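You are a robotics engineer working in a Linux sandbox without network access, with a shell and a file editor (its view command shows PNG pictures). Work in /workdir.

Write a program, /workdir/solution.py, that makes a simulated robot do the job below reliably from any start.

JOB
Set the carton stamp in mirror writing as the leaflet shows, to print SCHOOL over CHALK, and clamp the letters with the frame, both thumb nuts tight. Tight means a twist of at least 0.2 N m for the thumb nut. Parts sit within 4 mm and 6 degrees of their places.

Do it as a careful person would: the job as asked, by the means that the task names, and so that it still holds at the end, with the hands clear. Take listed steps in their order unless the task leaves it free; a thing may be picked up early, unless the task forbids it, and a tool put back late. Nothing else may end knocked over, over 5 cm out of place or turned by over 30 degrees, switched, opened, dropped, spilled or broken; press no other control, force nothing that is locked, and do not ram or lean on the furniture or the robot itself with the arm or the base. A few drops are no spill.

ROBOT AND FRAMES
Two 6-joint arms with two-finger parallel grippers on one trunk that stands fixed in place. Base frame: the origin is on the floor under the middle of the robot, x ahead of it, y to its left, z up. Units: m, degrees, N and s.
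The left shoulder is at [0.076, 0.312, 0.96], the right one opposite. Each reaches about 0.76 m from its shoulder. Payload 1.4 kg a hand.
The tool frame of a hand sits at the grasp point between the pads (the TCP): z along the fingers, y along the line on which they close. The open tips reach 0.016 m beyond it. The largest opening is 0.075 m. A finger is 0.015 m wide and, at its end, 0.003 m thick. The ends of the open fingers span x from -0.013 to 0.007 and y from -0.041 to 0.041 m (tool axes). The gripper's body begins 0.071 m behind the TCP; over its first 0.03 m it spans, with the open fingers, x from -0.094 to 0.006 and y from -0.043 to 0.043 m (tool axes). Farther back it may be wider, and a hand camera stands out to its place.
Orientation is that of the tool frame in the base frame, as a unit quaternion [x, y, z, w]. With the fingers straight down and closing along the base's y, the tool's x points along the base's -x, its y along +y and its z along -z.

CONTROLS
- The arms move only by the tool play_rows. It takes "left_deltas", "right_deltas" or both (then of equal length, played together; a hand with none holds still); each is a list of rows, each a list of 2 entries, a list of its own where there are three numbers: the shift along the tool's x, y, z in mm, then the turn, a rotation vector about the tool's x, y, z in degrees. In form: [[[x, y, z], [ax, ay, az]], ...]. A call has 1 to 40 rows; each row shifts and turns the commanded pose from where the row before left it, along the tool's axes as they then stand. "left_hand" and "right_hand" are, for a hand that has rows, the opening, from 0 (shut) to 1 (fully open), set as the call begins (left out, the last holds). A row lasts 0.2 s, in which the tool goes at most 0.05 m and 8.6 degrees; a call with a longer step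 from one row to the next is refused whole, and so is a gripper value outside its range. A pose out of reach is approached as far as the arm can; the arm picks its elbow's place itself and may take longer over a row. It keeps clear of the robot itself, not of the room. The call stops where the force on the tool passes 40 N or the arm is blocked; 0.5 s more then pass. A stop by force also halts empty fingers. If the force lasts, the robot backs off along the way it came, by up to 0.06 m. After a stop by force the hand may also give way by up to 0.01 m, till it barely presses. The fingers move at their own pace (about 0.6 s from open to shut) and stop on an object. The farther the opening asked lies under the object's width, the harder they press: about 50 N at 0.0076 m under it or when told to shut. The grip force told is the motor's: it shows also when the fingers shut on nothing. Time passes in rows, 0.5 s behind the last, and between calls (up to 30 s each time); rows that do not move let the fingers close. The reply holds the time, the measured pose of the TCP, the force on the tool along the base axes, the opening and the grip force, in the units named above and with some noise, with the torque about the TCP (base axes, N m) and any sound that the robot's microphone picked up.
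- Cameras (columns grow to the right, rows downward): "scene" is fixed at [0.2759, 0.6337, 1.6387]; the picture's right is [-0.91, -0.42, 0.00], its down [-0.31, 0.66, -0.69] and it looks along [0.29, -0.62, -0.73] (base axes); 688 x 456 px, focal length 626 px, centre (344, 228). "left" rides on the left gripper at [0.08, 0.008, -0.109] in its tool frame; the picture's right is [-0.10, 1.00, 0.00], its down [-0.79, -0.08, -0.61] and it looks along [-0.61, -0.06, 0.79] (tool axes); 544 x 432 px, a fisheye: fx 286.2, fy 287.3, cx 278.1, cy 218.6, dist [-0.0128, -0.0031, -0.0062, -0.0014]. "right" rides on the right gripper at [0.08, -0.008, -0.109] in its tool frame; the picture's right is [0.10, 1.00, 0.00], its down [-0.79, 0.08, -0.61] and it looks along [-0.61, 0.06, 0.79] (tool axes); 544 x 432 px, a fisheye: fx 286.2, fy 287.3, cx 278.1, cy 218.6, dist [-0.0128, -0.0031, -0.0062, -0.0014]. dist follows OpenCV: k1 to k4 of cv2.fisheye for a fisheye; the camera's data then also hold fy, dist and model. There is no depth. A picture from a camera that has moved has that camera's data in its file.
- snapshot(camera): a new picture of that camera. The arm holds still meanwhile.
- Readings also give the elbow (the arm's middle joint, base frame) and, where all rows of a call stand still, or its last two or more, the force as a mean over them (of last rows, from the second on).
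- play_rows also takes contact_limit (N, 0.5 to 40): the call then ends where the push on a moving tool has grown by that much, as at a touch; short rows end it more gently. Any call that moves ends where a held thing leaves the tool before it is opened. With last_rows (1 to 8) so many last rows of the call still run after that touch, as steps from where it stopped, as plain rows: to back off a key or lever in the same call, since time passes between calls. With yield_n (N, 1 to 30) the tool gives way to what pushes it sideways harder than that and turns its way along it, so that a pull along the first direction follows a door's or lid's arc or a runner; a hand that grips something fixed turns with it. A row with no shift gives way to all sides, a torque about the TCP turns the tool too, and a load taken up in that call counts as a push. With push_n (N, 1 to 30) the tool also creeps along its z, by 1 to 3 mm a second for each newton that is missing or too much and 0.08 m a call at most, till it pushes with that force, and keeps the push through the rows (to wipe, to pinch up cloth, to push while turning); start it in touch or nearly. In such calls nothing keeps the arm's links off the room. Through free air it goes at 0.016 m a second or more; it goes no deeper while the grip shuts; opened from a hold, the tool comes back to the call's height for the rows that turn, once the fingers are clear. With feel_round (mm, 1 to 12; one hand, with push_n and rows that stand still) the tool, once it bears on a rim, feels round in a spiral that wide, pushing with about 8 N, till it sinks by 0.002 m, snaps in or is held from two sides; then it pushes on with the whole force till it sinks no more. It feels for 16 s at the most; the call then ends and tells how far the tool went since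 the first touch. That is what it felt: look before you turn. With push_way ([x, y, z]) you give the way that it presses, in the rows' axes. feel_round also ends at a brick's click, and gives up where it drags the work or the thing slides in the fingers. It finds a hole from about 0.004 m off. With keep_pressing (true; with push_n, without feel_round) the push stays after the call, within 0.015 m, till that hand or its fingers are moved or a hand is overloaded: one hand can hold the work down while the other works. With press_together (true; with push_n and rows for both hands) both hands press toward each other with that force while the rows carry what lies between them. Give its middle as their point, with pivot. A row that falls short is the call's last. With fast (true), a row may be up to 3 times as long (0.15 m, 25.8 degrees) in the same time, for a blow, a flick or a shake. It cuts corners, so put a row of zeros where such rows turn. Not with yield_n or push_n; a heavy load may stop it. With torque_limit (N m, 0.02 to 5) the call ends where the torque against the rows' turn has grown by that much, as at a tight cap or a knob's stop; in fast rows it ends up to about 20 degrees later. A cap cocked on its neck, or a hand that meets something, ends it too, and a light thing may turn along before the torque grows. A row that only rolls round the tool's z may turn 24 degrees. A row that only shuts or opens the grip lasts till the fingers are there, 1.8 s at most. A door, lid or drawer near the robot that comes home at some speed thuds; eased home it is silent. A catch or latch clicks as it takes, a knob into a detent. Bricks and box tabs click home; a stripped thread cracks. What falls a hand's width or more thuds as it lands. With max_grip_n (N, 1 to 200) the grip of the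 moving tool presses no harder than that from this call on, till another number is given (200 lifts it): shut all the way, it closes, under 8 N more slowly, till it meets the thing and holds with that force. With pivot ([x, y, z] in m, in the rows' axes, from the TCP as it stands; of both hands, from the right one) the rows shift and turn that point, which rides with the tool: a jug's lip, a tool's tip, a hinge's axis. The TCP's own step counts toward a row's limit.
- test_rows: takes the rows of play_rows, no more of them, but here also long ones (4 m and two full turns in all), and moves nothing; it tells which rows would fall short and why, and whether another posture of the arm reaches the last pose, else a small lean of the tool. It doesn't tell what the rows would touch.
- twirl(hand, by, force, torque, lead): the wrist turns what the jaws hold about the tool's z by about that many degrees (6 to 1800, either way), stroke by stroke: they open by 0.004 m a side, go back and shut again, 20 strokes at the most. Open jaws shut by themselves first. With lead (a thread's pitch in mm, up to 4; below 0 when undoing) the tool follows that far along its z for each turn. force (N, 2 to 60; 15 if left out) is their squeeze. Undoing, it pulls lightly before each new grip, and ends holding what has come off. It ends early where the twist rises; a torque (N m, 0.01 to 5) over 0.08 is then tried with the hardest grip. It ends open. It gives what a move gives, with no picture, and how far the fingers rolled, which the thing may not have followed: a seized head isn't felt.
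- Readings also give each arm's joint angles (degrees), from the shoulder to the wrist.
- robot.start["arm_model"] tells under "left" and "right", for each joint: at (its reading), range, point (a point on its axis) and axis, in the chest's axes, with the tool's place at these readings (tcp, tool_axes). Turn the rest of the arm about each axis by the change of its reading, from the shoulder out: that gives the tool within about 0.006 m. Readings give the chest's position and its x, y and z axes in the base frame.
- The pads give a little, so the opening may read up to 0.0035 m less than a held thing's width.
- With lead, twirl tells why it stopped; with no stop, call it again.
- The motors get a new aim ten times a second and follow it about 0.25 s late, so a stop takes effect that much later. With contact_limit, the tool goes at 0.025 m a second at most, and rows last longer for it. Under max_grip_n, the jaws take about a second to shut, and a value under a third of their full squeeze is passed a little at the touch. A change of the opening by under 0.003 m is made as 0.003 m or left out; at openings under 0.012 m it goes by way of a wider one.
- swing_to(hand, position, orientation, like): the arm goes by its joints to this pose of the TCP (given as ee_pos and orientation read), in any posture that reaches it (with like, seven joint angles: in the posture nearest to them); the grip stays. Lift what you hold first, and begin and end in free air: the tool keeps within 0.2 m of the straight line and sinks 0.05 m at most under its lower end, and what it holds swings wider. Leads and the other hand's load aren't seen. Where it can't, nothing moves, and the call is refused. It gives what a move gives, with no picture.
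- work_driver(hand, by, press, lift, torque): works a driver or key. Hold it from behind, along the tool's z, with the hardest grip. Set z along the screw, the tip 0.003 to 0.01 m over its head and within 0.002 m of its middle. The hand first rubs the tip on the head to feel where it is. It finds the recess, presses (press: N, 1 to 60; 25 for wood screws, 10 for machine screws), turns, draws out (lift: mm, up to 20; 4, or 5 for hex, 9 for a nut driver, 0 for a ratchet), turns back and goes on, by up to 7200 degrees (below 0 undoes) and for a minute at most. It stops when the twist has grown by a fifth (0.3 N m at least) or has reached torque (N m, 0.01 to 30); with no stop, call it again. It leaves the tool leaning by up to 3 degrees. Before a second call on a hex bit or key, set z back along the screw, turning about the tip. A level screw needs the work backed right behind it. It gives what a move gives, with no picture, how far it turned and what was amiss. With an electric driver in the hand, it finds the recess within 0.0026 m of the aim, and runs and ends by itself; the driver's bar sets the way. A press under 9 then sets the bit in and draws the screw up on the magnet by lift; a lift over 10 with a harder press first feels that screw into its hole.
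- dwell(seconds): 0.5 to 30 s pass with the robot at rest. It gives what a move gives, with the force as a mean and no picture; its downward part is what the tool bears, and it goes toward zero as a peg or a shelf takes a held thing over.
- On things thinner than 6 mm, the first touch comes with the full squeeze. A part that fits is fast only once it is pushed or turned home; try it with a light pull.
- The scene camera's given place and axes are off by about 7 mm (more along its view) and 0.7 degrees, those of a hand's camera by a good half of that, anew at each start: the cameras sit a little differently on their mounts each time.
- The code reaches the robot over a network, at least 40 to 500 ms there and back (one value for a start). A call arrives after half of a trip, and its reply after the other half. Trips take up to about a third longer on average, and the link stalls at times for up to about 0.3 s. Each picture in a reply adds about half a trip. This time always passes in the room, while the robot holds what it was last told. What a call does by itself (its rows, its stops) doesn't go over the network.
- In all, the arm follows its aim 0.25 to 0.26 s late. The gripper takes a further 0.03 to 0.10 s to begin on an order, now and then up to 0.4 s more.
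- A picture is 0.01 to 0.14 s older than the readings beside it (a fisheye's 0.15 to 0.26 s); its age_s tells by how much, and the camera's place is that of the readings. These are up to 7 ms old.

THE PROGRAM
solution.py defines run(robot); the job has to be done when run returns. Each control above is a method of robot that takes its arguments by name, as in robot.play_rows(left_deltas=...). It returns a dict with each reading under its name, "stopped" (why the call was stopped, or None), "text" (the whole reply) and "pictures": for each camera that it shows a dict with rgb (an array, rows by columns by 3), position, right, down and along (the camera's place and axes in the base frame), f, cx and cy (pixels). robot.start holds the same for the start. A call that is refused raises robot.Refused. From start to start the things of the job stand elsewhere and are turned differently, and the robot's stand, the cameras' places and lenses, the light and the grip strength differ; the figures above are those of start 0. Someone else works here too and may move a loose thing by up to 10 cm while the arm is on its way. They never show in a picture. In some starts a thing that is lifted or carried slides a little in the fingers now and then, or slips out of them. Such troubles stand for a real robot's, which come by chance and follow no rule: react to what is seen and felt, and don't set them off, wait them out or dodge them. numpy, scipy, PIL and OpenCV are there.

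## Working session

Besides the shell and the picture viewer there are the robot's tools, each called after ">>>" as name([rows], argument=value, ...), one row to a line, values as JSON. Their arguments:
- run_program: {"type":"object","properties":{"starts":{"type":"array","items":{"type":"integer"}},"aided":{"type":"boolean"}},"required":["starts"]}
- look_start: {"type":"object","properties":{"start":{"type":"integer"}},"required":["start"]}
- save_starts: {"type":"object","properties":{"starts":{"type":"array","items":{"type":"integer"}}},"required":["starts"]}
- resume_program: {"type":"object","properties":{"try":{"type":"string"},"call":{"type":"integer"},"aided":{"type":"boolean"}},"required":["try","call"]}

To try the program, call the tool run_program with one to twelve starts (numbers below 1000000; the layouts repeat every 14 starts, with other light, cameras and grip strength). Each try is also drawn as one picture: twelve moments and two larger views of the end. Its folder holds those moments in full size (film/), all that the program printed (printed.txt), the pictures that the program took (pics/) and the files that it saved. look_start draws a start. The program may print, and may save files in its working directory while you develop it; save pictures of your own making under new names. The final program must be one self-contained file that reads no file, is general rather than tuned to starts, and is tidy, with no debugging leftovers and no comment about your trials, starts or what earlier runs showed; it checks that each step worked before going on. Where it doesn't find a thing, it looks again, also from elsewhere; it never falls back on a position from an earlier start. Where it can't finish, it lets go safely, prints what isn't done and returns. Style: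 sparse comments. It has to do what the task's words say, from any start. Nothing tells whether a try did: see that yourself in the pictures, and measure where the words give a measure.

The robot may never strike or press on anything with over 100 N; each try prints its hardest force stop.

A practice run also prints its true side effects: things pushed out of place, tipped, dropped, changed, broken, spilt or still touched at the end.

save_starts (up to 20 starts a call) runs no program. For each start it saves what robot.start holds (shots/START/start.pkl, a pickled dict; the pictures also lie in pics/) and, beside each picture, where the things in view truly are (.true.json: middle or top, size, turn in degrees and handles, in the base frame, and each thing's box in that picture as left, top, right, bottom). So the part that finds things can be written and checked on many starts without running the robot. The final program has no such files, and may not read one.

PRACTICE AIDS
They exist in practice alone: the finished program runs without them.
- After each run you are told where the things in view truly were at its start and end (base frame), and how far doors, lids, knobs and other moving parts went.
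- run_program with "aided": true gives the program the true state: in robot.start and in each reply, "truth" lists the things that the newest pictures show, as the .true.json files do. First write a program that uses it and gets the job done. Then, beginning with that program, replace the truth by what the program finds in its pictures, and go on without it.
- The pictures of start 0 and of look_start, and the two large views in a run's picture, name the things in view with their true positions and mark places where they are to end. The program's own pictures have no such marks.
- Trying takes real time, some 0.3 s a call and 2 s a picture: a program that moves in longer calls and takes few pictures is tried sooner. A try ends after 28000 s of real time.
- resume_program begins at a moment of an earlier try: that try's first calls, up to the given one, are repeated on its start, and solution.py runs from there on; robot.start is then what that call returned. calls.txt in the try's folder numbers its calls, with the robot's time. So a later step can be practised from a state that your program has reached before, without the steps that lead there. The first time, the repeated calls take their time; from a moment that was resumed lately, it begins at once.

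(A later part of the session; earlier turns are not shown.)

View /workdir/tmp/a.png

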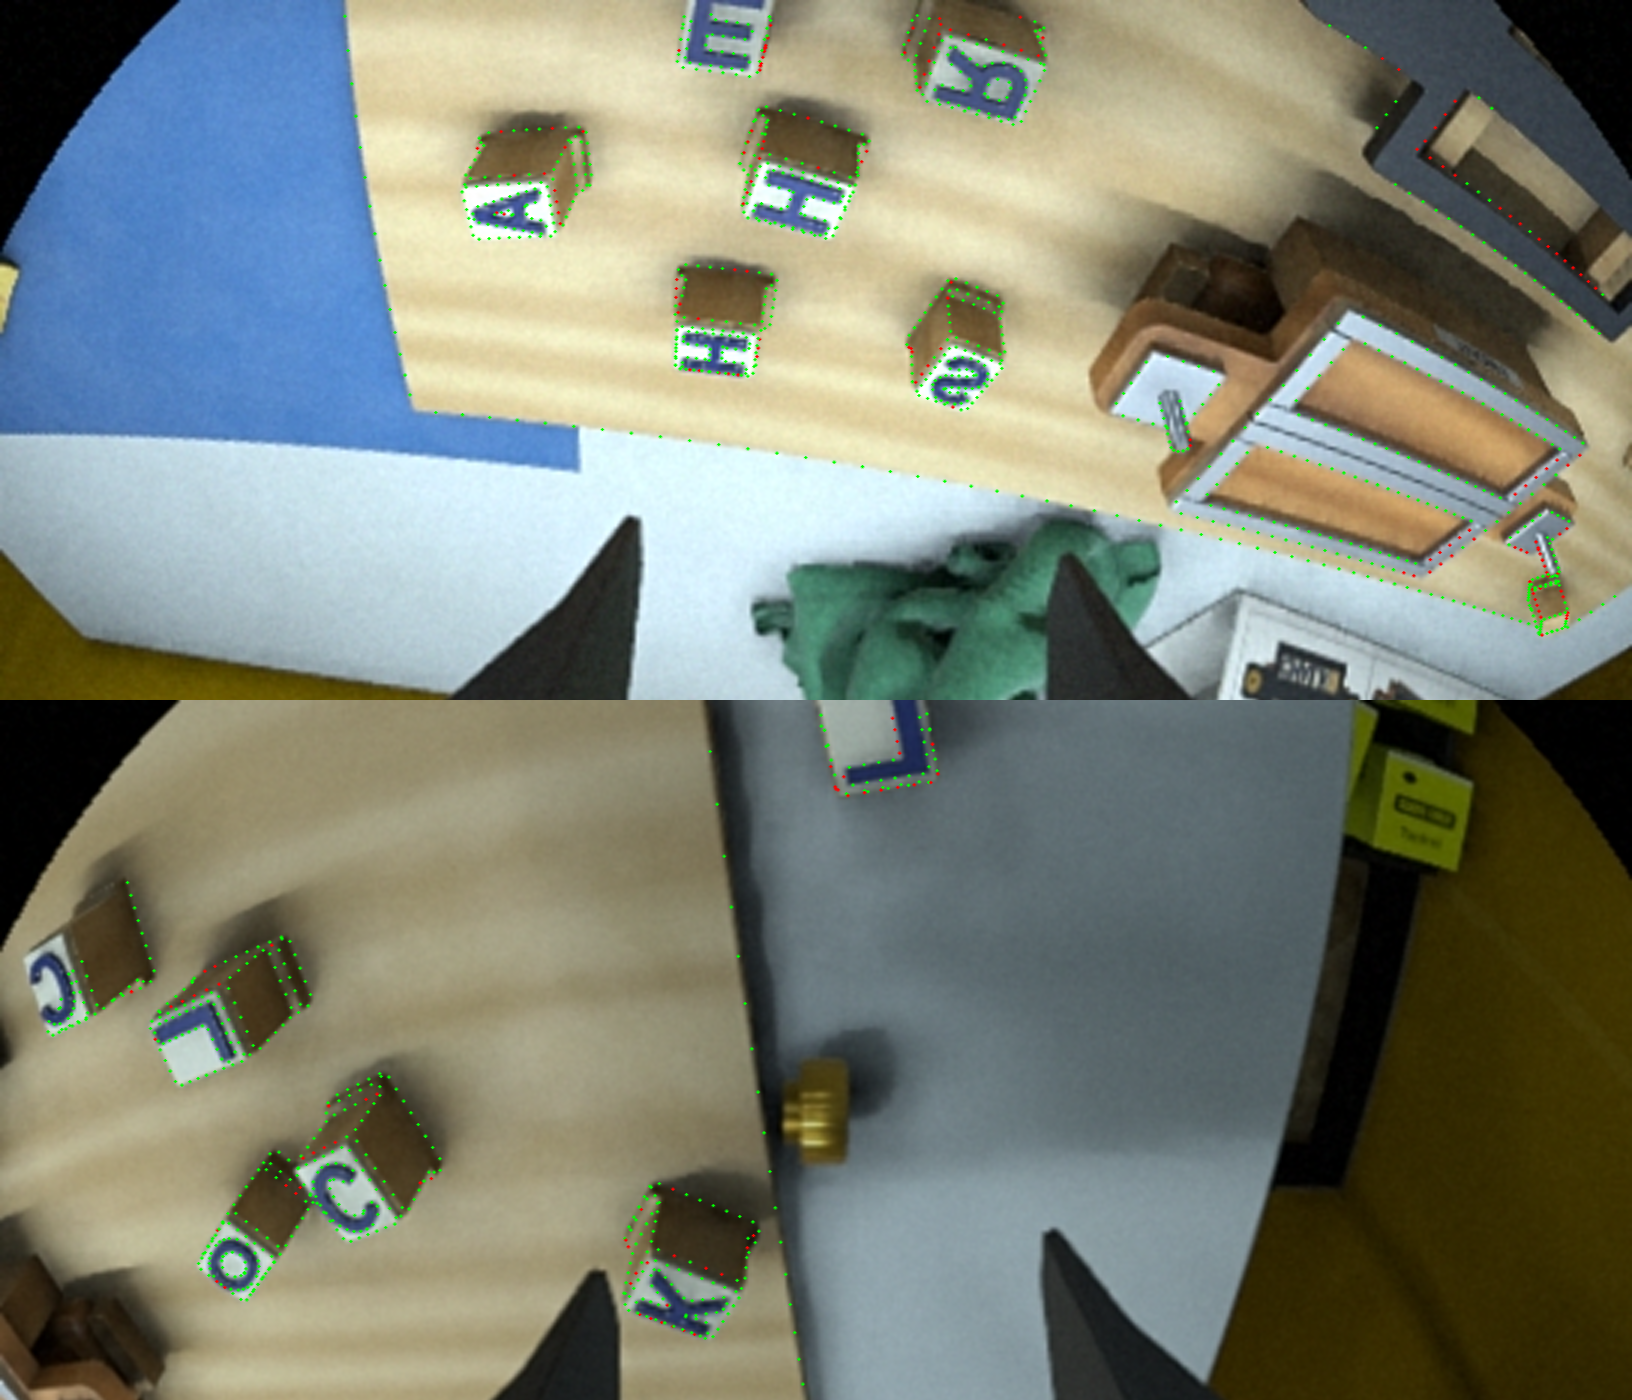

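```bash
cd /workdir && ls && wc -l src/* dev/* && cat src/a_geo.py src/b_shape.py
```

```text
__pycache__
build.sh
data
dev
pics
runs
shots
solution.py
src
start0
tmp
  140 src/a_geo.py
  181 src/b_shape.py
  182 src/c_view.py
   67 src/d_loc.py
   87 src/e_arm.py
   26 dev/an3.py
   78 dev/ba.py
   30 dev/ba0.py
   38 dev/ba1.py
   26 dev/cam.py
    6 dev/conv.py
   15 dev/e2.py
   22 dev/e3.py
   32 dev/e4.py
   24 dev/e5.py
   20 dev/e6.py
   23 dev/e7.py
   77 dev/edge.py
   34 dev/exp2.py
   24 dev/exp_common.py
   45 dev/fing.py
   24 dev/gl.py
   24 dev/kc.py
   55 dev/kin.py
   21 dev/lib.py
   16 dev/rect.py
    7 dev/show.py
    5 dev/t1.py
   34 dev/t2.py
   21 dev/t3.py
   55 dev/x.py
 1439 total
"""Sets the carton stamp (SCHOOL over CHALK, mirrored), lays the frame on and tightens both thumb nuts.

Every hand-camera picture is matched against edge models of the kit. That gives the true pose of the hand,
which the soft arms do not report, and the poses of the loose parts. Metres and radians, unless a name says otherwise.
"""
import itertools

import cv2
import numpy as np
from scipy.spatial import ConvexHull
from scipy.spatial.transform import Rotation

MM = 1e-3
DEG = np.pi / 180
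UP = np.array([0.0, 0.0, 1.0])
RNG = np.random.default_rng(0)


# ---------------------------------------------------------------- poses

def turn(axis, angle):
    c, s, T = np.cos(angle), np.sin(angle), np.eye(4)
    i, j = (axis + 1) % 3, (axis + 2) % 3
    T[i, i], T[i, j], T[j, i], T[j, j] = c, -s, s, c
    return T


def shift(x=0.0, y=0.0, z=0.0):
    T = np.eye(4)
    T[:3, 3] = x, y, z
    return T


def rigid(R, p):
    T = shift(*p)
    T[:3, :3] = R
    return T


def inverse(T):
    return rigid(T[:3, :3].T, -T[:3, :3].T @ T[:3, 3])


def apply(T, points):
    return np.asarray(points) @ T[:3, :3].T + T[:3, 3]


def motion(twist, pivot):
    R = Rotation.from_rotvec(twist[3:]).as_matrix()
    return rigid(R, pivot - R @ pivot + twist[:3])


def nudged(T, twist):
    return motion(np.asarray(twist, float), T[:3, 3]) @ T


def twist_between(A, B):
    return np.r_[B[:3, 3] - A[:3, 3], Rotation.from_matrix(B[:3, :3] @ A[:3, :3].T).as_rotvec()]


def length(v):
    return np.linalg.norm(v, axis=-1)


def unit(v):
    return v / (length(v)[..., None] + 1e-12)


def yaw_of(T):
    return np.arctan2(T[1, 0], T[0, 0])


def tilt_of(T):
    return np.arccos(np.clip(T[2, 2], -1, 1))


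DOWN = turn(1, np.pi)


def hand_pose(point, heading, pitch=0.0):
    """Fingers down at the point, leaning by pitch toward the heading; the camera trails behind."""
    return shift(*point) @ turn(2, heading) @ turn(1, -pitch) @ DOWN


# ---------------------------------------------------------------- arm kinematics

SIDES = {'left': 1.0, 'right': -1.0}
UPPER_ARM, FOREARM, FOREARM_KINK = 0.264, np.hypot(0.245, 0.06), np.arctan2(0.06, 0.245)
SHOULDER, WRIST, HAND, CRANK = 0.02, 0.074, 0.1663, 0.044
JOINT_LOW = np.array([-148, -88, 14, -88, 2, -118]) * DEG
JOINT_HIGH = np.array([148, 118, 175, 88, 178, 118]) * DEG


def arm_base(side):
    return np.array([0.06, 0.3 * SIDES[side], 0.96])


def chain(side, q):
    """Frames of the six joints, then of the tool."""
    links = (shift(*arm_base(side)) @ turn(2, q[0]), shift(SHOULDER) @ turn(1, q[1]),
             shift(z=UPPER_ARM) @ turn(1, q[2] - np.pi / 2), shift(0.245, 0, 0.06) @ turn(1, q[3] - np.pi / 2),
             shift(z=-WRIST) @ turn(0, np.pi / 2 - q[4]), turn(2, -q[5]), shift(-CRANK, 0, -HAND) @ DOWN)
    return list(itertools.accumulate(links, np.matmul))


def jacobian(side, q):
    frames = chain(side, q)
    axes = np.array([F[:3, k] * s for F, k, s in zip(frames, (2, 1, 1, 1, 0, 2), (1, 1, 1, 1, -1, -1))])
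    arms = frames[-1][:3, 3] - np.array([F[:3, 3] for F in frames[:6]])
    return np.vstack([np.cross(axes, arms).T, axes.T])


def solve_arm(side, T):
    """Joint angles for one or many tool poses, and the reach that is left."""
    x, y, z = T[..., :3, 0], T[..., :3, 1], T[..., :3, 2]
    w = T[..., :3, 3] - HAND * z - CRANK * x - arm_base(side)
    azimuth = np.arctan2(w[..., 1], w[..., 0])
    c, s = np.cos(azimuth), np.sin(azimuth)
    pitch = np.arctan2(-(c * z[..., 0] + s * z[..., 1]), -z[..., 2])
    lean = np.arcsin(np.clip(c * z[..., 1] - s * z[..., 0], -1, 1))
    roll = np.arctan2(s * x[..., 0] - c * x[..., 1], c * y[..., 1] - s * y[..., 0])
    out = np.hypot(w[..., 0], w[..., 1]) - SHOULDER + WRIST * np.sin(pitch)
    rise = w[..., 2] + WRIST * np.cos(pitch)
    span = np.hypot(out, rise)
    bend = np.arccos(np.clip((span ** 2 - UPPER_ARM ** 2 - FOREARM ** 2) / (2 * UPPER_ARM * FOREARM), -1, 1))
    shoulder = np.arctan2(out, rise) - np.arctan2(FOREARM * np.sin(bend), UPPER_ARM + FOREARM * np.cos(bend))
    elbow = bend + FOREARM_KINK
    q = np.stack([azimuth, shoulder, elbow, pitch - shoulder - elbow + np.pi, np.pi / 2 - lean, -roll], -1)
    return q, UPPER_ARM + FOREARM - span


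def reachable(side, T, spare=15 * MM, slack=4 * DEG):
    q, left = solve_arm(side, T)
    return (left > spare) & (q > JOINT_LOW + slack).all(-1) & (q < JOINT_HIGH - slack).all(-1)


def read_pose(reply, side):
    return rigid(Rotation.from_quat(reply[side + '_orientation']).as_matrix(), reply[side + '_ee_pos'])


# ---------------------------------------------------------------- shapes (drawn in mm)

# Colour contrast expected from outside to inside across an edge; PLAIN takes any.
PLAIN, PLATE, DARK, STEEL, BOARD, LIT = range(6)
CONTRAST = unit(np.array([[0, 0, 0], [-0.6, 0, 1], [-1, -1, 0], [-0.3, 0, 1], [1, 0, -1], [1, 1, 1]], float))

TABLE_Z, BOARD_Z, FLOOR_Z, RIM_Z, STUD_Z = 0.740, 0.751, 0.797, 0.8025, 0.8216
BOARD_X, BOARD_Y, STUD_Y, ROW_X = (-0.195, 0.125), 0.35, 0.1011, 0.0261


def box(x0, x1, y0, y1):
    return [(x0, y0), (x1, y0), (x1, y1), (x0, y1)]


def circle(radius, count, x=0.0, y=0.0):
    angles = np.arange(count) * 2 * np.pi / count
    return np.c_[x + radius * np.cos(angles), y + radius * np.sin(angles)]


def edges(outline, low, high, paint, step, parts='top bottom upright', crease=None, trim=0.0, along_y=False):
    """Samples on the edges of an extruded outline: point, normals of both faces, paint as outline and as crease."""
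    outline = np.array(outline, float)
    ways = np.roll(outline, -1, 0) - outline
    normals = unit(np.c_[ways[:, 1], -ways[:, 0], np.zeros(len(ways))])
    rows = []
    for k, (corner, way, normal) in enumerate(zip(outline, ways, normals)):
        count = max(1, round((length(way) - 2 * trim) / step))
        for run in trim + (np.arange(count) + 0.5) / count * (length(way) - 2 * trim):
            point = corner + unit(way) * run
            for name, level, cap in (('top', high, UP), ('bottom', low, -UP)):
                if name in parts:
                    rows.append([*point, level, *cap, *normal, paint, -1 if crease is None else crease, 0])
        if 'upright' in parts:
            count, hollow = max(1, round((high - low) / step)), np.cross(normals[k - 1], normal)[2] < 0
            for level in low + (np.arange(count) + 0.5) / count * (high - low):
                rows.append([*corner, level, *normals[k - 1], *normal, paint,
                             PLAIN if crease is not None and len(outline) < 12 else -1, hollow])
    rows = np.array(rows)
    if along_y:
        rows[:, :9] = (rows[:, :9].reshape(-1, 3) @ turn(0, np.pi / 2)[:3, :3].T).reshape(-1, 9)
    rows[:, :3] *= MM
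    return rows


def solid(outline, low, high):
    return np.array([(x, y, z) for x, y in outline for z in (low, high)]) * MM


class Shape:
    """Edge samples for matching, and convex solids for occlusion and clearance."""

    def __init__(self, edge_sets, solids):
        self.edges = np.vstack(edge_sets)
        self.corners = np.vstack(solids)
        faces = [np.unique(ConvexHull(s).equations.round(7), axis=0) for s in solids]
        most = max(map(len, faces))
        self.faces = np.array([f[np.arange(most) % len(f)] for f in faces])
        self.centre = (self.corners.min(0) + self.corners.max(0)) / 2
        self.radius = length(self.corners - self.centre).max()

    def distance(self, points):
        return (points @ self.faces[..., :3].reshape(-1, 3).T + self.faces[..., 3].ravel()).reshape(
            *points.shape[:-1], *self.faces.shape[:2]).max(-1).min(-1)

    def hides(self, eye, points, inset=0.5 * MM):
        normals = self.faces[..., :3]
        outside = normals @ eye + self.faces[..., 3] + inset
        rate = np.einsum('sfk,nk->nsf', normals, points - eye) + 1e-12
        crossing = -outside / rate
        enter = np.where(rate < 0, crossing, 0).max(-1)
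        leave = np.where(rate > 0, crossing, 1).min(-1)
        return (enter < np.minimum(leave, 1)).any(-1)


# Glyph outlines as printed, letter's right along x and its top along y; holes run clockwise.
GLYPHS = {
    'A': [[(-7.6, -10), (-4.1, -10), (-2.7, -5), (2.5, -5), (3.9, -10), (7.6, -10), (1.9, 10), (-2, 10)], [(-1.7, -1.7), (0, 4.7), (1.6, -1.7)]],
    'C': [[(-0.5, 10.2), (-4.3, 8.8), (-6.8, 5.3), (-7.6, 0), (-6.6, -5.4), (-4, -8.8), (0, -10.2), (4.7, -8.9), (7.4, -4.6), (4.4, -3.3),
           (2.6, -5.9), (0, -6.5), (-2.6, -5), (-3.8, 0), (-2.7, 5), (0, 6.6), (2.6, 6), (4.3, 3.7), (7.3, 4.8), (4.4, 9.1)]],
    'E': [[(-7.5, -10), (7.5, -10), (7.5, -6.7), (-3.5, -6.7), (-3.5, -1.8), (6.3, -1.8), (6.3, 1.6), (-3.5, 1.6), (-3.5, 6.6), (7.1, 6.6),
           (7.1, 10), (-7.5, 10)]],
    'H': [[(-7.6, -10), (-3.8, -10), (-3.8, -1.7), (3.7, -1.7), (3.7, -10), (7.6, -10), (7.6, 10), (3.7, 10), (3.7, 2), (-3.8, 2), (-3.8, 10),
           (-7.6, 10)]],
    'K': [[(-7.6, -10), (-3.9, -10), (-3.9, -3.6), (-2, -1.6), (3.4, -10), (7.6, -10), (0.6, 1.3), (7, 10), (2.9, 10), (-3.9, 1.6), (-3.9, 10),
           (-7.6, 10)]],
    'L': [[(-7.8, -10.1), (7.8, -10.1), (7.8, -6.7), (-3.1, -6.7), (-3.1, 10), (-7.8, 10)]],
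    'O': [circle(1, 14) * (7.8, 10.3), circle(1, 10)[::-1] * (4.3, 6.8)],
    'R': [[(-7.5, -10), (-3.9, -10), (-3.9, -2.4), (-0.3, -2.4), (3.5, -10), (7.5, -10), (3.5, -1.8), (6.2, 1), (6.8, 4.5), (5.4, 8.2), (1.5, 10),
           (-7.5, 10)], [(-3.8, 1), (-3.8, 6.7), (1.8, 6.6), (3.2, 4), (1.6, 1)]],
    'S': [[(0, 10.1), (-4.6, 8.9), (-6.8, 4.8), (-5.4, 0.7), (-2, -1.1), (2.8, -2.7), (3.7, -4.8), (2, -6.7), (-2, -6.5), (-3.9, -4.1),
           (-7.5, -4.8), (-5.2, -8.9), (0, -10.3), (5.2, -9), (7.6, -4.6), (5.9, -0.2), (2, 1.6), (-2.2, 3.1), (-3, 5.2), (-1.2, 6.8), (2, 6.5),
           (3.5, 4.6), (7, 5.1), (4.7, 9)]]}
BLANK, NUT, FRAME = 'blank', 'nut', 'frame'


def block_shape(glyph=None):
    """Origin under the foot; the letter's top points along x."""
    profile = [(-15.9, 0), (15.9, 0), (15.9, 5.7), (12.9, 5.7), (12.9, 25.5), (-12.9, 25.5), (-12.9, 5.7), (-15.9, 5.7)]
    parts = [edges(profile, -9.8, 9.8, PLAIN, 4, crease=PLAIN, along_y=True)]
    solids = [solid(box(-15.9, 15.9, -9.8, 9.8), 0, 5.7), solid(box(-12.9, 12.9, -9.8, 9.8), 5.7, 25.5)]
    if glyph is not None:
        parts.append(edges(box(-12.3, 12.3, -9.4, 9.4), 25.5, 29.1, PLATE, 3, 'top', crease=LIT))
        parts += [edges([(y, x) for x, y in outline][::-1], 29.1, 30.8, DARK, 2.5, 'top bottom') for outline in glyph]
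        solids.append(solid(box(-12.3, 12.3, -9.4, 9.4), 25.5, 29.1))
    return Shape(parts, solids)


def nut_shape():
    """Origin under the collar."""
    return Shape([edges(circle(12.7, 24), 4.5, 15, PLAIN, 3.5, crease=PLAIN), edges(circle(8.6, 16), 0, 4.5, PLAIN, 3, 'bottom upright', crease=PLAIN),
                  edges(circle(3.1, 10)[::-1], 0, 15, LIT, 3, 'top bottom', crease=LIT)],
                 [solid(circle(12.8, 12), 4.5, 15), solid(circle(8.6, 8), 0, 4.5)])


def frame_shape():
    half = [(-52, -72), (-20, -72), (-20, -118), (20, -118), (20, -72), (52, -72)]
    parts = [edges(half + [(-x, -y) for x, y in half], 0, 7.7, DARK, 6, 'top bottom', trim=8)]
    for s in (-1, 1):
        parts.append(edges(box(*sorted((s * 12, s * 40.1)), -61.8, 61.8)[::-1], 0, 7.7, DARK, 6, 'top bottom', trim=3))
        parts.append(edges(circle(4, 10, y=s * STUD_Y / MM)[::-1], 0, 7.7, PLAIN, 3, 'top', crease=PLAIN))
    bars = [(-52, -40.1, -72, 72), (40.1, 52, -72, 72), (-12, 12, -72, 72), (-52, 52, -72, -61.8), (-52, 52, 61.8, 72),
            (-20, 20, -118, -72), (-20, 20, 72, 118)]
    return Shape(parts, [solid(box(*bar), 0, 7.7) for bar in bars])


def station_shape():
    """The holder on its board; the origin lies on the floor under the holder's middle."""
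    board, floor, rim = box(-195, 125, -350, 350), FLOOR_Z / MM, RIM_Z / MM
    parts = [edges(box(-51.6, 51.6, -69.8, 69.8), floor, rim, STEEL, 7, 'top', crease=STEEL, trim=2),
             edges(board, 740, 751, BOARD, 12, 'top', crease=LIT, trim=4)]
    solids = [solid(board, 740, 751), solid(box(-52, 52, -76, 76), 751, floor), solid(box(-20, 20, -118, 118), 751, floor),
              solid(box(-8.8, 8.8, -69.8, 69.8), floor, rim)]
    for s in (-1, 1):
        plate, stud = box(-13.6, 13.6, *sorted((s * 88.5, s * 113.7))), circle(3, 12, y=s * STUD_Y / MM)
        parts += [edges(box(*sorted((s * 8.8, s * 43.4)), -61.5, 61.5)[::-1], floor, rim, STEEL, 6, 'top', crease=STEEL, trim=2),
                  edges(plate, floor, 802.2, STEEL, 5, 'top', crease=STEEL, trim=2), edges(stud, 804, STUD_Z / MM, PLAIN, 3, 'top upright')]
        solids += [solid(stud, 802, STUD_Z / MM), solid(plate, floor, 802.2), solid(box(*sorted((s * 43.4, s * 51.6)), -69.8, 69.8), floor, rim),
                   solid(box(-51.6, 51.6, *sorted((s * 61.5, s * 69.8))), floor, rim)]
    return Shape(parts, solids)


# A finger's sections from its tip up: tool z, how far it reaches along -x, its thickness.
FINGER = np.array([(16, -9, 2.2), (2, -16, 3.4), (-14, -37, 6.2), (-32, -60, 13.5), (-58, -90, 24)])
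FINGER_BACK = 7
CAMERA = np.array([0.08, 0, -0.11])
# Stretches of a finger's silhouette as its camera sees it (y counts from the pad), with their numbers of samples.
FINGER_OUTLINE = [((7, 19.5, -47.1), (7, 7.4, -17.6), 12), ((7, 5.4, -10.1), (7, 2.3, 7.4), 10), ((4.5, 1.9, 14.9), (4.5, 0.9, 14.9), 5),
                  ((-1.5, 0.6, 16.2), (-7.5, 0.6, 15.4), 5), ((-16.5, 0, 1.9), (-36.5, 2.1, -14.1), 8)]


def hand_shape(opening, hiding=True):
    """The solids only serve to hide things, and are a little oversize."""
    rows, solids = [], [solid(box(-95, 12, -68, 68), -150, -61)]
    for s, (a, b, count) in itertools.product((-1, 1), FINGER_OUTLINE):
        a, b = (np.array([x, s * (opening / MM / 2 + y), z]) * MM for x, y, z in (a, b))
        for point in a + np.outer((np.arange(count) + 0.5) / count, b - a):
            out = s * unit(np.cross(b - a, CAMERA - point))
            toward = s * np.cross(out, unit(b - a))
            rows.append([*point, *unit(out + toward), *unit(out - toward), DARK, -1, 0])
    for s, (a, b) in itertools.product((-1, 1), ((0, 2), (2, 4))):
        solids.append(np.array([(x, s * (opening / MM / 2 + y), z) for z, front, thick in FINGER[a:b + 1]
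                                for x in (front - 1, FINGER_BACK + 1.5) for y in (0, thick + 1.5)]) * MM)
    return Shape([np.array(rows)], solids if hiding else solids[:1])


class Thing:
    def __init__(self, kind, pose, shape=None):
        self.kind, self.pose, self.shape = kind, pose, shape or SHAPES[kind]

    @property
    def centre(self):
        return apply(self.pose, self.shape.centre)

    def distance(self, points):
        return self.shape.distance(apply(inverse(self.pose), points))


SHAPES = {BLANK: block_shape(), NUT: nut_shape(), FRAME: frame_shape(), 'station': station_shape(), 'letter': block_shape([]),
          **{letter: block_shape(glyph) for letter, glyph in GLYPHS.items()}}
```

```bash
cd /workdir && cat src/c_view.py src/d_loc.py src/e_arm.py
```

```text
# ---------------------------------------------------------------- pictures

class View:
    BINS = 8

    def __init__(self, picture):
        self.rgb = picture['rgb']
        self.focal = np.array([picture['f'], picture.get('fy', picture['f'])])
        self.middle = np.array([picture['cx'], picture['cy']])
        self.fisheye = list(picture['dist']) if picture.get('model') == 'fisheye' else None
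        u, _, v = np.linalg.svd(np.array([picture['right'], picture['down'], picture['along']]).T)
        self.pose = rigid(u @ v, picture['position'])
        self.smooth = cv2.GaussianBlur(self.rgb.astype(np.float32), (0, 0), 0.6)
        self.hand = None
        self._gaps = None

    def bend(self, angle):
        return 1 + sum(k * angle ** (2 * n + 2) for n, k in enumerate(self.fisheye))

    def project(self, points):
        P = (points - self.pose[:3, 3]) @ self.pose[:3, :3]
        if self.fisheye is None:
            return P[..., :2] / P[..., 2:] * self.focal + self.middle
        radius = np.hypot(P[..., 0], P[..., 1]) + 1e-12
        angle = np.minimum(np.arctan2(radius, P[..., 2]), 1.4)
        return P[..., :2] * (angle * self.bend(angle) / radius)[..., None] * self.focal + self.middle

    def rays(self, pixels):
        m = (np.asarray(pixels, float) - self.middle) / self.focal
        angle = radius = length(m) + 1e-12
        for _ in range(5):
            angle = radius / self.bend(angle) if self.fisheye else np.arctan(radius)
        return np.concatenate([m * (np.sin(angle) / radius)[..., None], np.cos(angle)[..., None]], -1) @ self.pose[:3, :3].T

    def inside(self, pixels, margin=4):
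        size = np.array(self.rgb.shape[1::-1])
        within = ((pixels > margin) & (pixels < size - 1 - margin)).all(-1)
        return within & (length(pixels - self.middle) < 290 - margin) if self.fisheye else within

    def sample(self, pixels):
        flat = pixels.reshape(-1, pixels.shape[-2], 2).astype(np.float32)
        return cv2.remap(self.smooth, flat, None, cv2.INTER_CUBIC, borderMode=cv2.BORDER_REPLICATE).reshape(*pixels.shape[:-1], 3)

    def visible(self, points, things):
        eye = self.pose[:3, 3]
        seen = self.inside(self.project(points))
        for thing in [*things, self.hand] if self.hand else things:
            way, centre = points - eye, thing.centre - eye
            along = np.clip(way @ centre / (way * way).sum(-1), 0, 1)
            near = seen & (length(way * along[:, None] - centre) < thing.shape.radius)
            if near.any():
                back = inverse(thing.pose)
                seen[near] = ~thing.shape.hides(apply(back, eye), apply(back, points[near]))
        return seen

    @property
    def gaps(self):
        """For each edge direction, the distance in pixels to the nearest such edge."""
        if self._gaps is None:
            light = cv2.GaussianBlur(np.log(self.smooth + 25), (0, 0), 0.6) * 400
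            gx, gy = cv2.Sobel(light, cv2.CV_32F, 1, 0), cv2.Sobel(light, cv2.CV_32F, 0, 1)
            best = np.argmax(gx * gx + gy * gy, -1)[..., None]
            gx, gy = np.take_along_axis(gx, best, -1)[..., 0], np.take_along_axis(gy, best, -1)[..., 0]
            self.ridges = cv2.Canny(gx.astype(np.int16), gy.astype(np.int16), 70, 140, L2gradient=True) > 0
            self.ways = np.arctan2(gy, gx) / np.pi * self.BINS
            off = [abs((self.ways - k + self.BINS / 2) % self.BINS - self.BINS / 2) for k in range(self.BINS)]
            self._gaps = np.array([cv2.distanceTransform(np.uint8(~self.ridges | (o > 1)), cv2.DIST_L2, 3) for o in off], np.float16)
        return self._gaps

    def gap_at(self, pixels, normals):
        bins = np.rint(np.arctan2(normals[..., 1], normals[..., 0]) / np.pi * self.BINS).astype(int) % self.BINS
        u, v = np.moveaxis(np.rint(pixels).astype(int), -1, 0)
        return self.gaps[bins, v.clip(0, self.rgb.shape[0] - 1), u.clip(0, self.rgb.shape[1] - 1)].astype(np.float32)


class Sight:
    """The edges of some things that a view should show."""

    def __init__(self, view, things, others=()):
        self.view = view
        rows = [thing.shape.edges for thing in things]
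        self.owner = np.repeat(np.arange(len(rows)), [len(r) for r in rows])
        points = np.vstack([apply(thing.pose, r[:, :3]) for thing, r in zip(things, rows)])
        first, second = (np.vstack([r[:, k:k + 3] @ thing.pose[:3, :3].T for thing, r in zip(things, rows)]) for k in (3, 6))
        paint, crease, hollow = np.vstack(rows)[:, 9:].T.astype(int)
        toward = unit(view.pose[:3, 3] - points)
        a, b = (first * toward).sum(-1), (second * toward).sum(-1)
        outline, fold = (a * b < 0) & (hollow == 0), (np.minimum(a, b) > 0) & (crease >= 0)
        keep = outline | fold
        keep[keep] = view.visible(points[keep], [*things, *others])
        tangents = unit(np.cross(first, second))
        outward = np.where(outline[:, None], first + second, np.cross(tangents, first))
        across = unit(np.cross(tangents, toward))
        across *= np.sign((across * outward).sum(-1))[:, None]
        self.index = np.flatnonzero(keep)
        self.points, self.tangents, self.across = points[keep], tangents[keep], across[keep]
        self.paint, self.owner = np.where(outline, paint, crease)[keep], self.owner[keep]

    def layout(self, D):
        """Pixels and outward picture normals, with the things moved by D."""
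        points = apply(D, self.points)
        pixels, ahead, beside = self.view.project(np.stack([points, points + self.tangents @ D[:3, :3].T * 1e-4,
                                                            points + self.across @ D[:3, :3].T * 1e-4]))
        normals = unit(ahead - pixels)[:, ::-1] * (1, -1)
        return pixels, normals * np.sign(((beside - pixels) * normals).sum(-1))[:, None]

    def rates(self, D, pivot, spread):
        points = apply(D, self.points)
        steps = spread[:3].T[:, None] + np.cross(spread[3:].T[:, None], points - pivot)
        return np.moveaxis(self.view.project(points + steps * 1e-3) - self.view.project(points), 0, -1) * 1e3

    def measure(self, pixels, normals, reach):
        """Offset of the picture's edge along each normal; nan where there is none."""
        steps = np.arange(-reach - 1, reach + 1.01, 0.5)
        line = pixels[:, None] + normals[:, None] * steps[:, None]
        sideways = (normals[:, ::-1] * (1, -1))[:, None]
        colours = self.view.sample(np.stack([line - sideways, line, line + sideways])).mean(0)
        change = colours[:, :-2] - colours[:, 2:]
        strength = np.where((self.paint == PLAIN)[:, None], length(change) * 0.8, np.einsum('nsk,nk->ns', change, CONTRAST[self.paint]))
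        a, b, c = strength[:, :-2], strength[:, 1:-1], strength[:, 2:]
        peaks = np.where((b >= a) & (b >= c) & (b > 2.5 + 0.02 * colours[:, 2:-2].mean(-1)), np.sqrt(abs(b)), 0)
        k = np.argmax(peaks * np.exp(-(steps[2:-2] / reach) ** 2), 1)
        a, b, c, found = (v[np.arange(len(k)), k] for v in (a, b, c, peaks))
        return np.where((found > 0) & self.view.inside(pixels), steps[k + 2] + 0.25 * (a - c) / np.minimum(a - 2 * b + c, -1e-6), np.nan)


def coarse_fit(sights, pivot, spread, count):
    """Random search on edge distances, in units of the spread."""
    parts = []
    for sight in sights:
        thin = slice(None, None, 1 + len(sight.points) // 250)
        pixels, normals = sight.layout(np.eye(4))
        parts.append((sight.view, pixels[thin], normals[thin], sight.rates(np.eye(4), pivot, spread)[thin]))
    across = np.vstack([np.einsum('nd,ndk->nk', normals, rates) for _, _, normals, rates in parts])
    power, axes = np.linalg.eigh(across.T @ across / len(across))
    best = np.zeros((1, spread.shape[1]))
    for stride, blur, number in ((1e3, 4, count), (5, 3, count // 3), (2.5, 2, count // 3), (1.2, 1.3, count // 3)):
        steps = np.minimum(1.1 if stride > 9 else 0.5, stride / 2 / np.sqrt(abs(power) + 1e-9))
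        tries = np.vstack([best, best[RNG.integers(len(best), size=number)] + RNG.normal(size=(number, len(steps))) * steps @ axes.T])
        score = sum((1 / (1 + (view.gap_at(pixels + (tries @ rates.reshape(-1, len(steps)).T).reshape(len(tries), -1, 2), normals) / blur) ** 2)).sum(1)
                    for view, pixels, normals, rates in parts) / len(across) - 0.002 * (tries ** 2).sum(1)
        best = tries[np.argsort(-score)[:15]]
    return best[0]


class Fit:
    """Moves the sighted things, within a Gaussian spread of twists about the pivot, till their edges match."""

    def __init__(self, sights, pivot, spread, search=0, reaches=(4, 3, 2, 1.5)):
        sights = [s for s in sights if len(s.points) > 3]
        size = spread.shape[1]
        u = coarse_fit(sights, pivot, spread, search) if search and sights else np.zeros(size)
        information, self.offsets = np.eye(size), np.zeros(0)
        for reach in reaches if sights else ():
            D = motion(spread @ u, pivot)
            offsets, rates = [], []
            for sight in sights:
                pixels, normals = sight.layout(D)
                offsets.append(sight.measure(pixels, normals, reach))
                rates.append(np.einsum('nd,ndk->nk', normals, sight.rates(D, pivot + spread[:3] @ u, spread)))
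            offsets, rates = np.concatenate(offsets), np.vstack(rates)
            found, step = np.isfinite(offsets), np.zeros(size)
            for scale in np.linspace(reach * 0.6, reach * 0.3, 4):
                weights = 2 / (1 + ((offsets[found] - rates[found] @ step) / scale) ** 2) ** 2
                weighted = rates[found].T * weights
                information = weighted @ rates[found] + np.eye(size)
                step = np.linalg.solve(information, weighted @ offsets[found] - u)
            u = u + step
            self.offsets = offsets - rates @ step
        self.motion = motion(spread @ u, pivot)
        self.surprise = length(u)
        self.covariance = spread @ np.linalg.inv(information) @ spread.T
        self.hits = np.exp(-(np.nan_to_num(self.offsets, nan=9) / 0.9) ** 2)
        self.match = self.hits.sum() / (len(self.hits) + 5)


def spread_of(*sizes, frame=np.eye(4)):
    """Standard deviations along and about the frame's axes, in mm and degrees."""
    sizes = np.array(sizes, float) * np.repeat([MM, DEG], 3)
    return (np.kron(np.eye(2), frame[:3, :3]) * sizes)[:, sizes > 0]


# ---------------------------------------------------------------- where the hands truly are

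def find_mount(pictures, tool, opening):
    """The camera's pose in the tool frame, from the fingers' silhouette."""
    view = View(dict(pictures[0], rgb=np.max([p['rgb'] for p in pictures], 0)))
    view.pose = inverse(tool) @ view.pose
    fingers = Thing('hand', np.eye(4), hand_shape(opening, hiding=False))
    fit = Fit([Sight(view, [fingers])], view.pose[:3, 3], spread_of(4, 4, 4, 0.3, 0.3, 0.3), search=3000)
    return inverse(fit.motion) @ view.pose, fit.match


class ArmError:
    """Gaussian process for the twist from the read pose of a tool to its true pose."""
    FIXED = np.array([1.0, 1.2, 1.2, 1.8, 1.8, 1.8]) * DEG
    SMOOTH = np.array([0.15, 0.5, 0.5, 0.6, 0.6, 0.4]) * DEG
    PLAY = np.array([0.13, 0.06, 0.06, 0.12, 0.12, 0.12]) * DEG
    SCALE, STAND, FLOOR = 1.0, np.diag([6, 6, 2, 0, 0, 0]) * MM, np.diag([0.4 * MM] * 3 + [0.1 * DEG] * 3)

    def __init__(self, side):
        self.side, self.seen, self.solved = side, [], None

    def kernel(self, qa, Ja, qb, Jb):
        near = np.exp(-0.5 * (length(qa[:, None] - qb) / self.SCALE) ** 2)[..., None]
        K = np.einsum('aik,abk,bjk->aibj', Ja, self.FIXED ** 2 + near * self.SMOOTH ** 2, Jb, optimize=True)
        return (K + self.STAND[:, None] ** 2).reshape(6 * len(qa), -1)

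    def play(self, J):
        return J * self.PLAY ** 2 @ J.T + self.FLOOR ** 2

    def learn(self, read, true, covariance):
        q = solve_arm(self.side, read)[0]
        J = jacobian(self.side, q)
        self.seen = self.seen[-79:] + [(q, J, twist_between(read, true), covariance + self.play(J))]
        q, J, twists, noise = map(np.array, zip(*self.seen))
        K = self.kernel(q, J, q, J)
        for k, block in enumerate(noise):
            K[6 * k:6 * k + 6, 6 * k:6 * k + 6] += block
        self.solved = q, J, np.linalg.inv(K), twists.ravel()

    def predict(self, read):
        q = solve_arm(self.side, read)[0]
        J = jacobian(self.side, q)
        mean, covariance = np.zeros(6), self.kernel(q[None], J[None], q[None], J[None]) + self.play(J)
        if self.solved:
            qs, Js, weights, twists = self.solved
            cross = self.kernel(q[None], J[None], qs, Js)
            mean, covariance = cross @ weights @ twists, covariance - cross @ weights @ cross.T
        return mean, covariance


def find_hand(view, mount, guess, covariance, landmarks, others, opening):
    """The true tool pose for a picture; leaves the view posed accordingly."""
    view.hand, best = Thing('hand', guess, hand_shape(opening)), None
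    for widen, search in ((1, 1500), (1, 6000), (2.5, 9000)):
        tool, spread = guess, np.linalg.cholesky(covariance) * widen
        for step in range(2):
            view.pose, view.hand.pose = tool @ mount, tool
            fit = Fit([Sight(view, landmarks, others)], tool[:3, 3], spread, *((0, (2, 1.5)) if step else (search,)))
            tool = inverse(fit.motion) @ tool
        if best is None or fit.match > best[1].match + 0.02:
            best = tool, fit
        if best[1].match > 0.62:
            break
    view.pose, view.hand.pose = best[0] @ mount, best[0]
    return best


# ---------------------------------------------------------------- moving an arm

OPEN = 0.075
DITHER = np.array([1.1, -1.8, 1.8, -1.3, 1.3, 1.3]) * DEG


def row_between(A, B):
    D = inverse(A) @ B
    return [(D[:3, 3] / MM).tolist(), Rotation.from_matrix(D[:3, :3]).as_rotvec(degrees=True).tolist()]


def line(A, B, step=0.045, angle=8 * DEG):
    twist = twist_between(A, B)
    count = max(1, int(np.ceil(max(length(twist[:3]) / step, length(twist[3:]) / angle))))
    return [nudged(A, twist * (k + 1) / count) for k in range(count)]


def joint_line(side, A, B):
    a, b = solve_arm(side, A)[0], solve_arm(side, B)[0]
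    count = int(max(abs(b - a).max() / (8 * DEG), length((B - A)[:3, 3]) / 0.045)) + 1
    return [chain(side, a + (b - a) * k / count)[-1] for k in range(1, count)] + [B]


class Arm:
    """Takes true tool poses and plays the commands that should lead to them."""

    def __init__(self, robot, side):
        self.robot, self.side, self.error = robot, side, ArmError(side)
        self.reply = robot.start
        self.command = self.read
        self.mount = inverse(self.read) @ View(robot.start['pictures'][side]).pose
        self.fix = self.read, np.zeros(6)
        self.held = self.grip = None

    @property
    def read(self):
        return read_pose(self.reply, self.side)

    @property
    def opening(self):
        return self.reply[self.side + '_grip_width']

    def offset(self, read):
        """The model's twist from read to true, plus what the last picture showed beyond it if that was near."""
        near = np.exp(-(length(twist_between(read, self.fix[0]) * [1, 1, 1, 0.2, 0.2, 0.2]) / 0.08) ** 2)
        return self.error.predict(read)[0] + self.fix[1] * near * 0.7

    @property
    def pose(self):
        return nudged(self.read, self.offset(self.read))

    def command_for(self, pose):
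        return nudged(pose, -self.offset(nudged(pose, -self.offset(pose))))

    def saw(self, pose, covariance):
        self.error.learn(self.read, pose, covariance)
        self.fix = self.read, twist_between(self.read, pose) - self.error.predict(self.read)[0]

    def dither(self, command, size=1.0, count=6):
        """A fading shake that lets the sticking joints settle on the command."""
        q = solve_arm(self.side, command)[0]
        back = inverse(chain(self.side, q)[-1]) @ command
        return [chain(self.side, q + DITHER * size * (1 - k / count) * (-1) ** k)[-1] @ back for k in range(count)] + [command]

    def play(self, commands, opening=None, **options):
        """Returns why the arm stopped early, or None."""
        steps = [self.command]
        for command in commands:
            steps += line(steps[-1], command, 0.049, 8.5 * DEG)
        if opening is not None:
            options[self.side + '_hand'] = float(np.clip(opening / OPEN, 0, 1))
        for k in range(0, len(steps) - 1, 40):
            part = steps[k:k + 41]
            self.reply = self.robot.play_rows(**{self.side + '_deltas': [row_between(*pair) for pair in zip(part, part[1:])]}, **options)
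            self.command = self.read if self.reply['stopped'] else part[-1]
            if self.reply['stopped']:
                return self.reply['stopped']
        return None

    def move(self, poses, shake=1.0, rest=1, **options):
        commands = [self.command_for(pose) for pose in poses]
        return self.play(commands + (self.dither(commands[-1], shake) if shake else []) + commands[-1:] * rest, **options)

    def picture(self):
        return self.robot.snapshot(camera=self.side)['pictures'][self.side]
```

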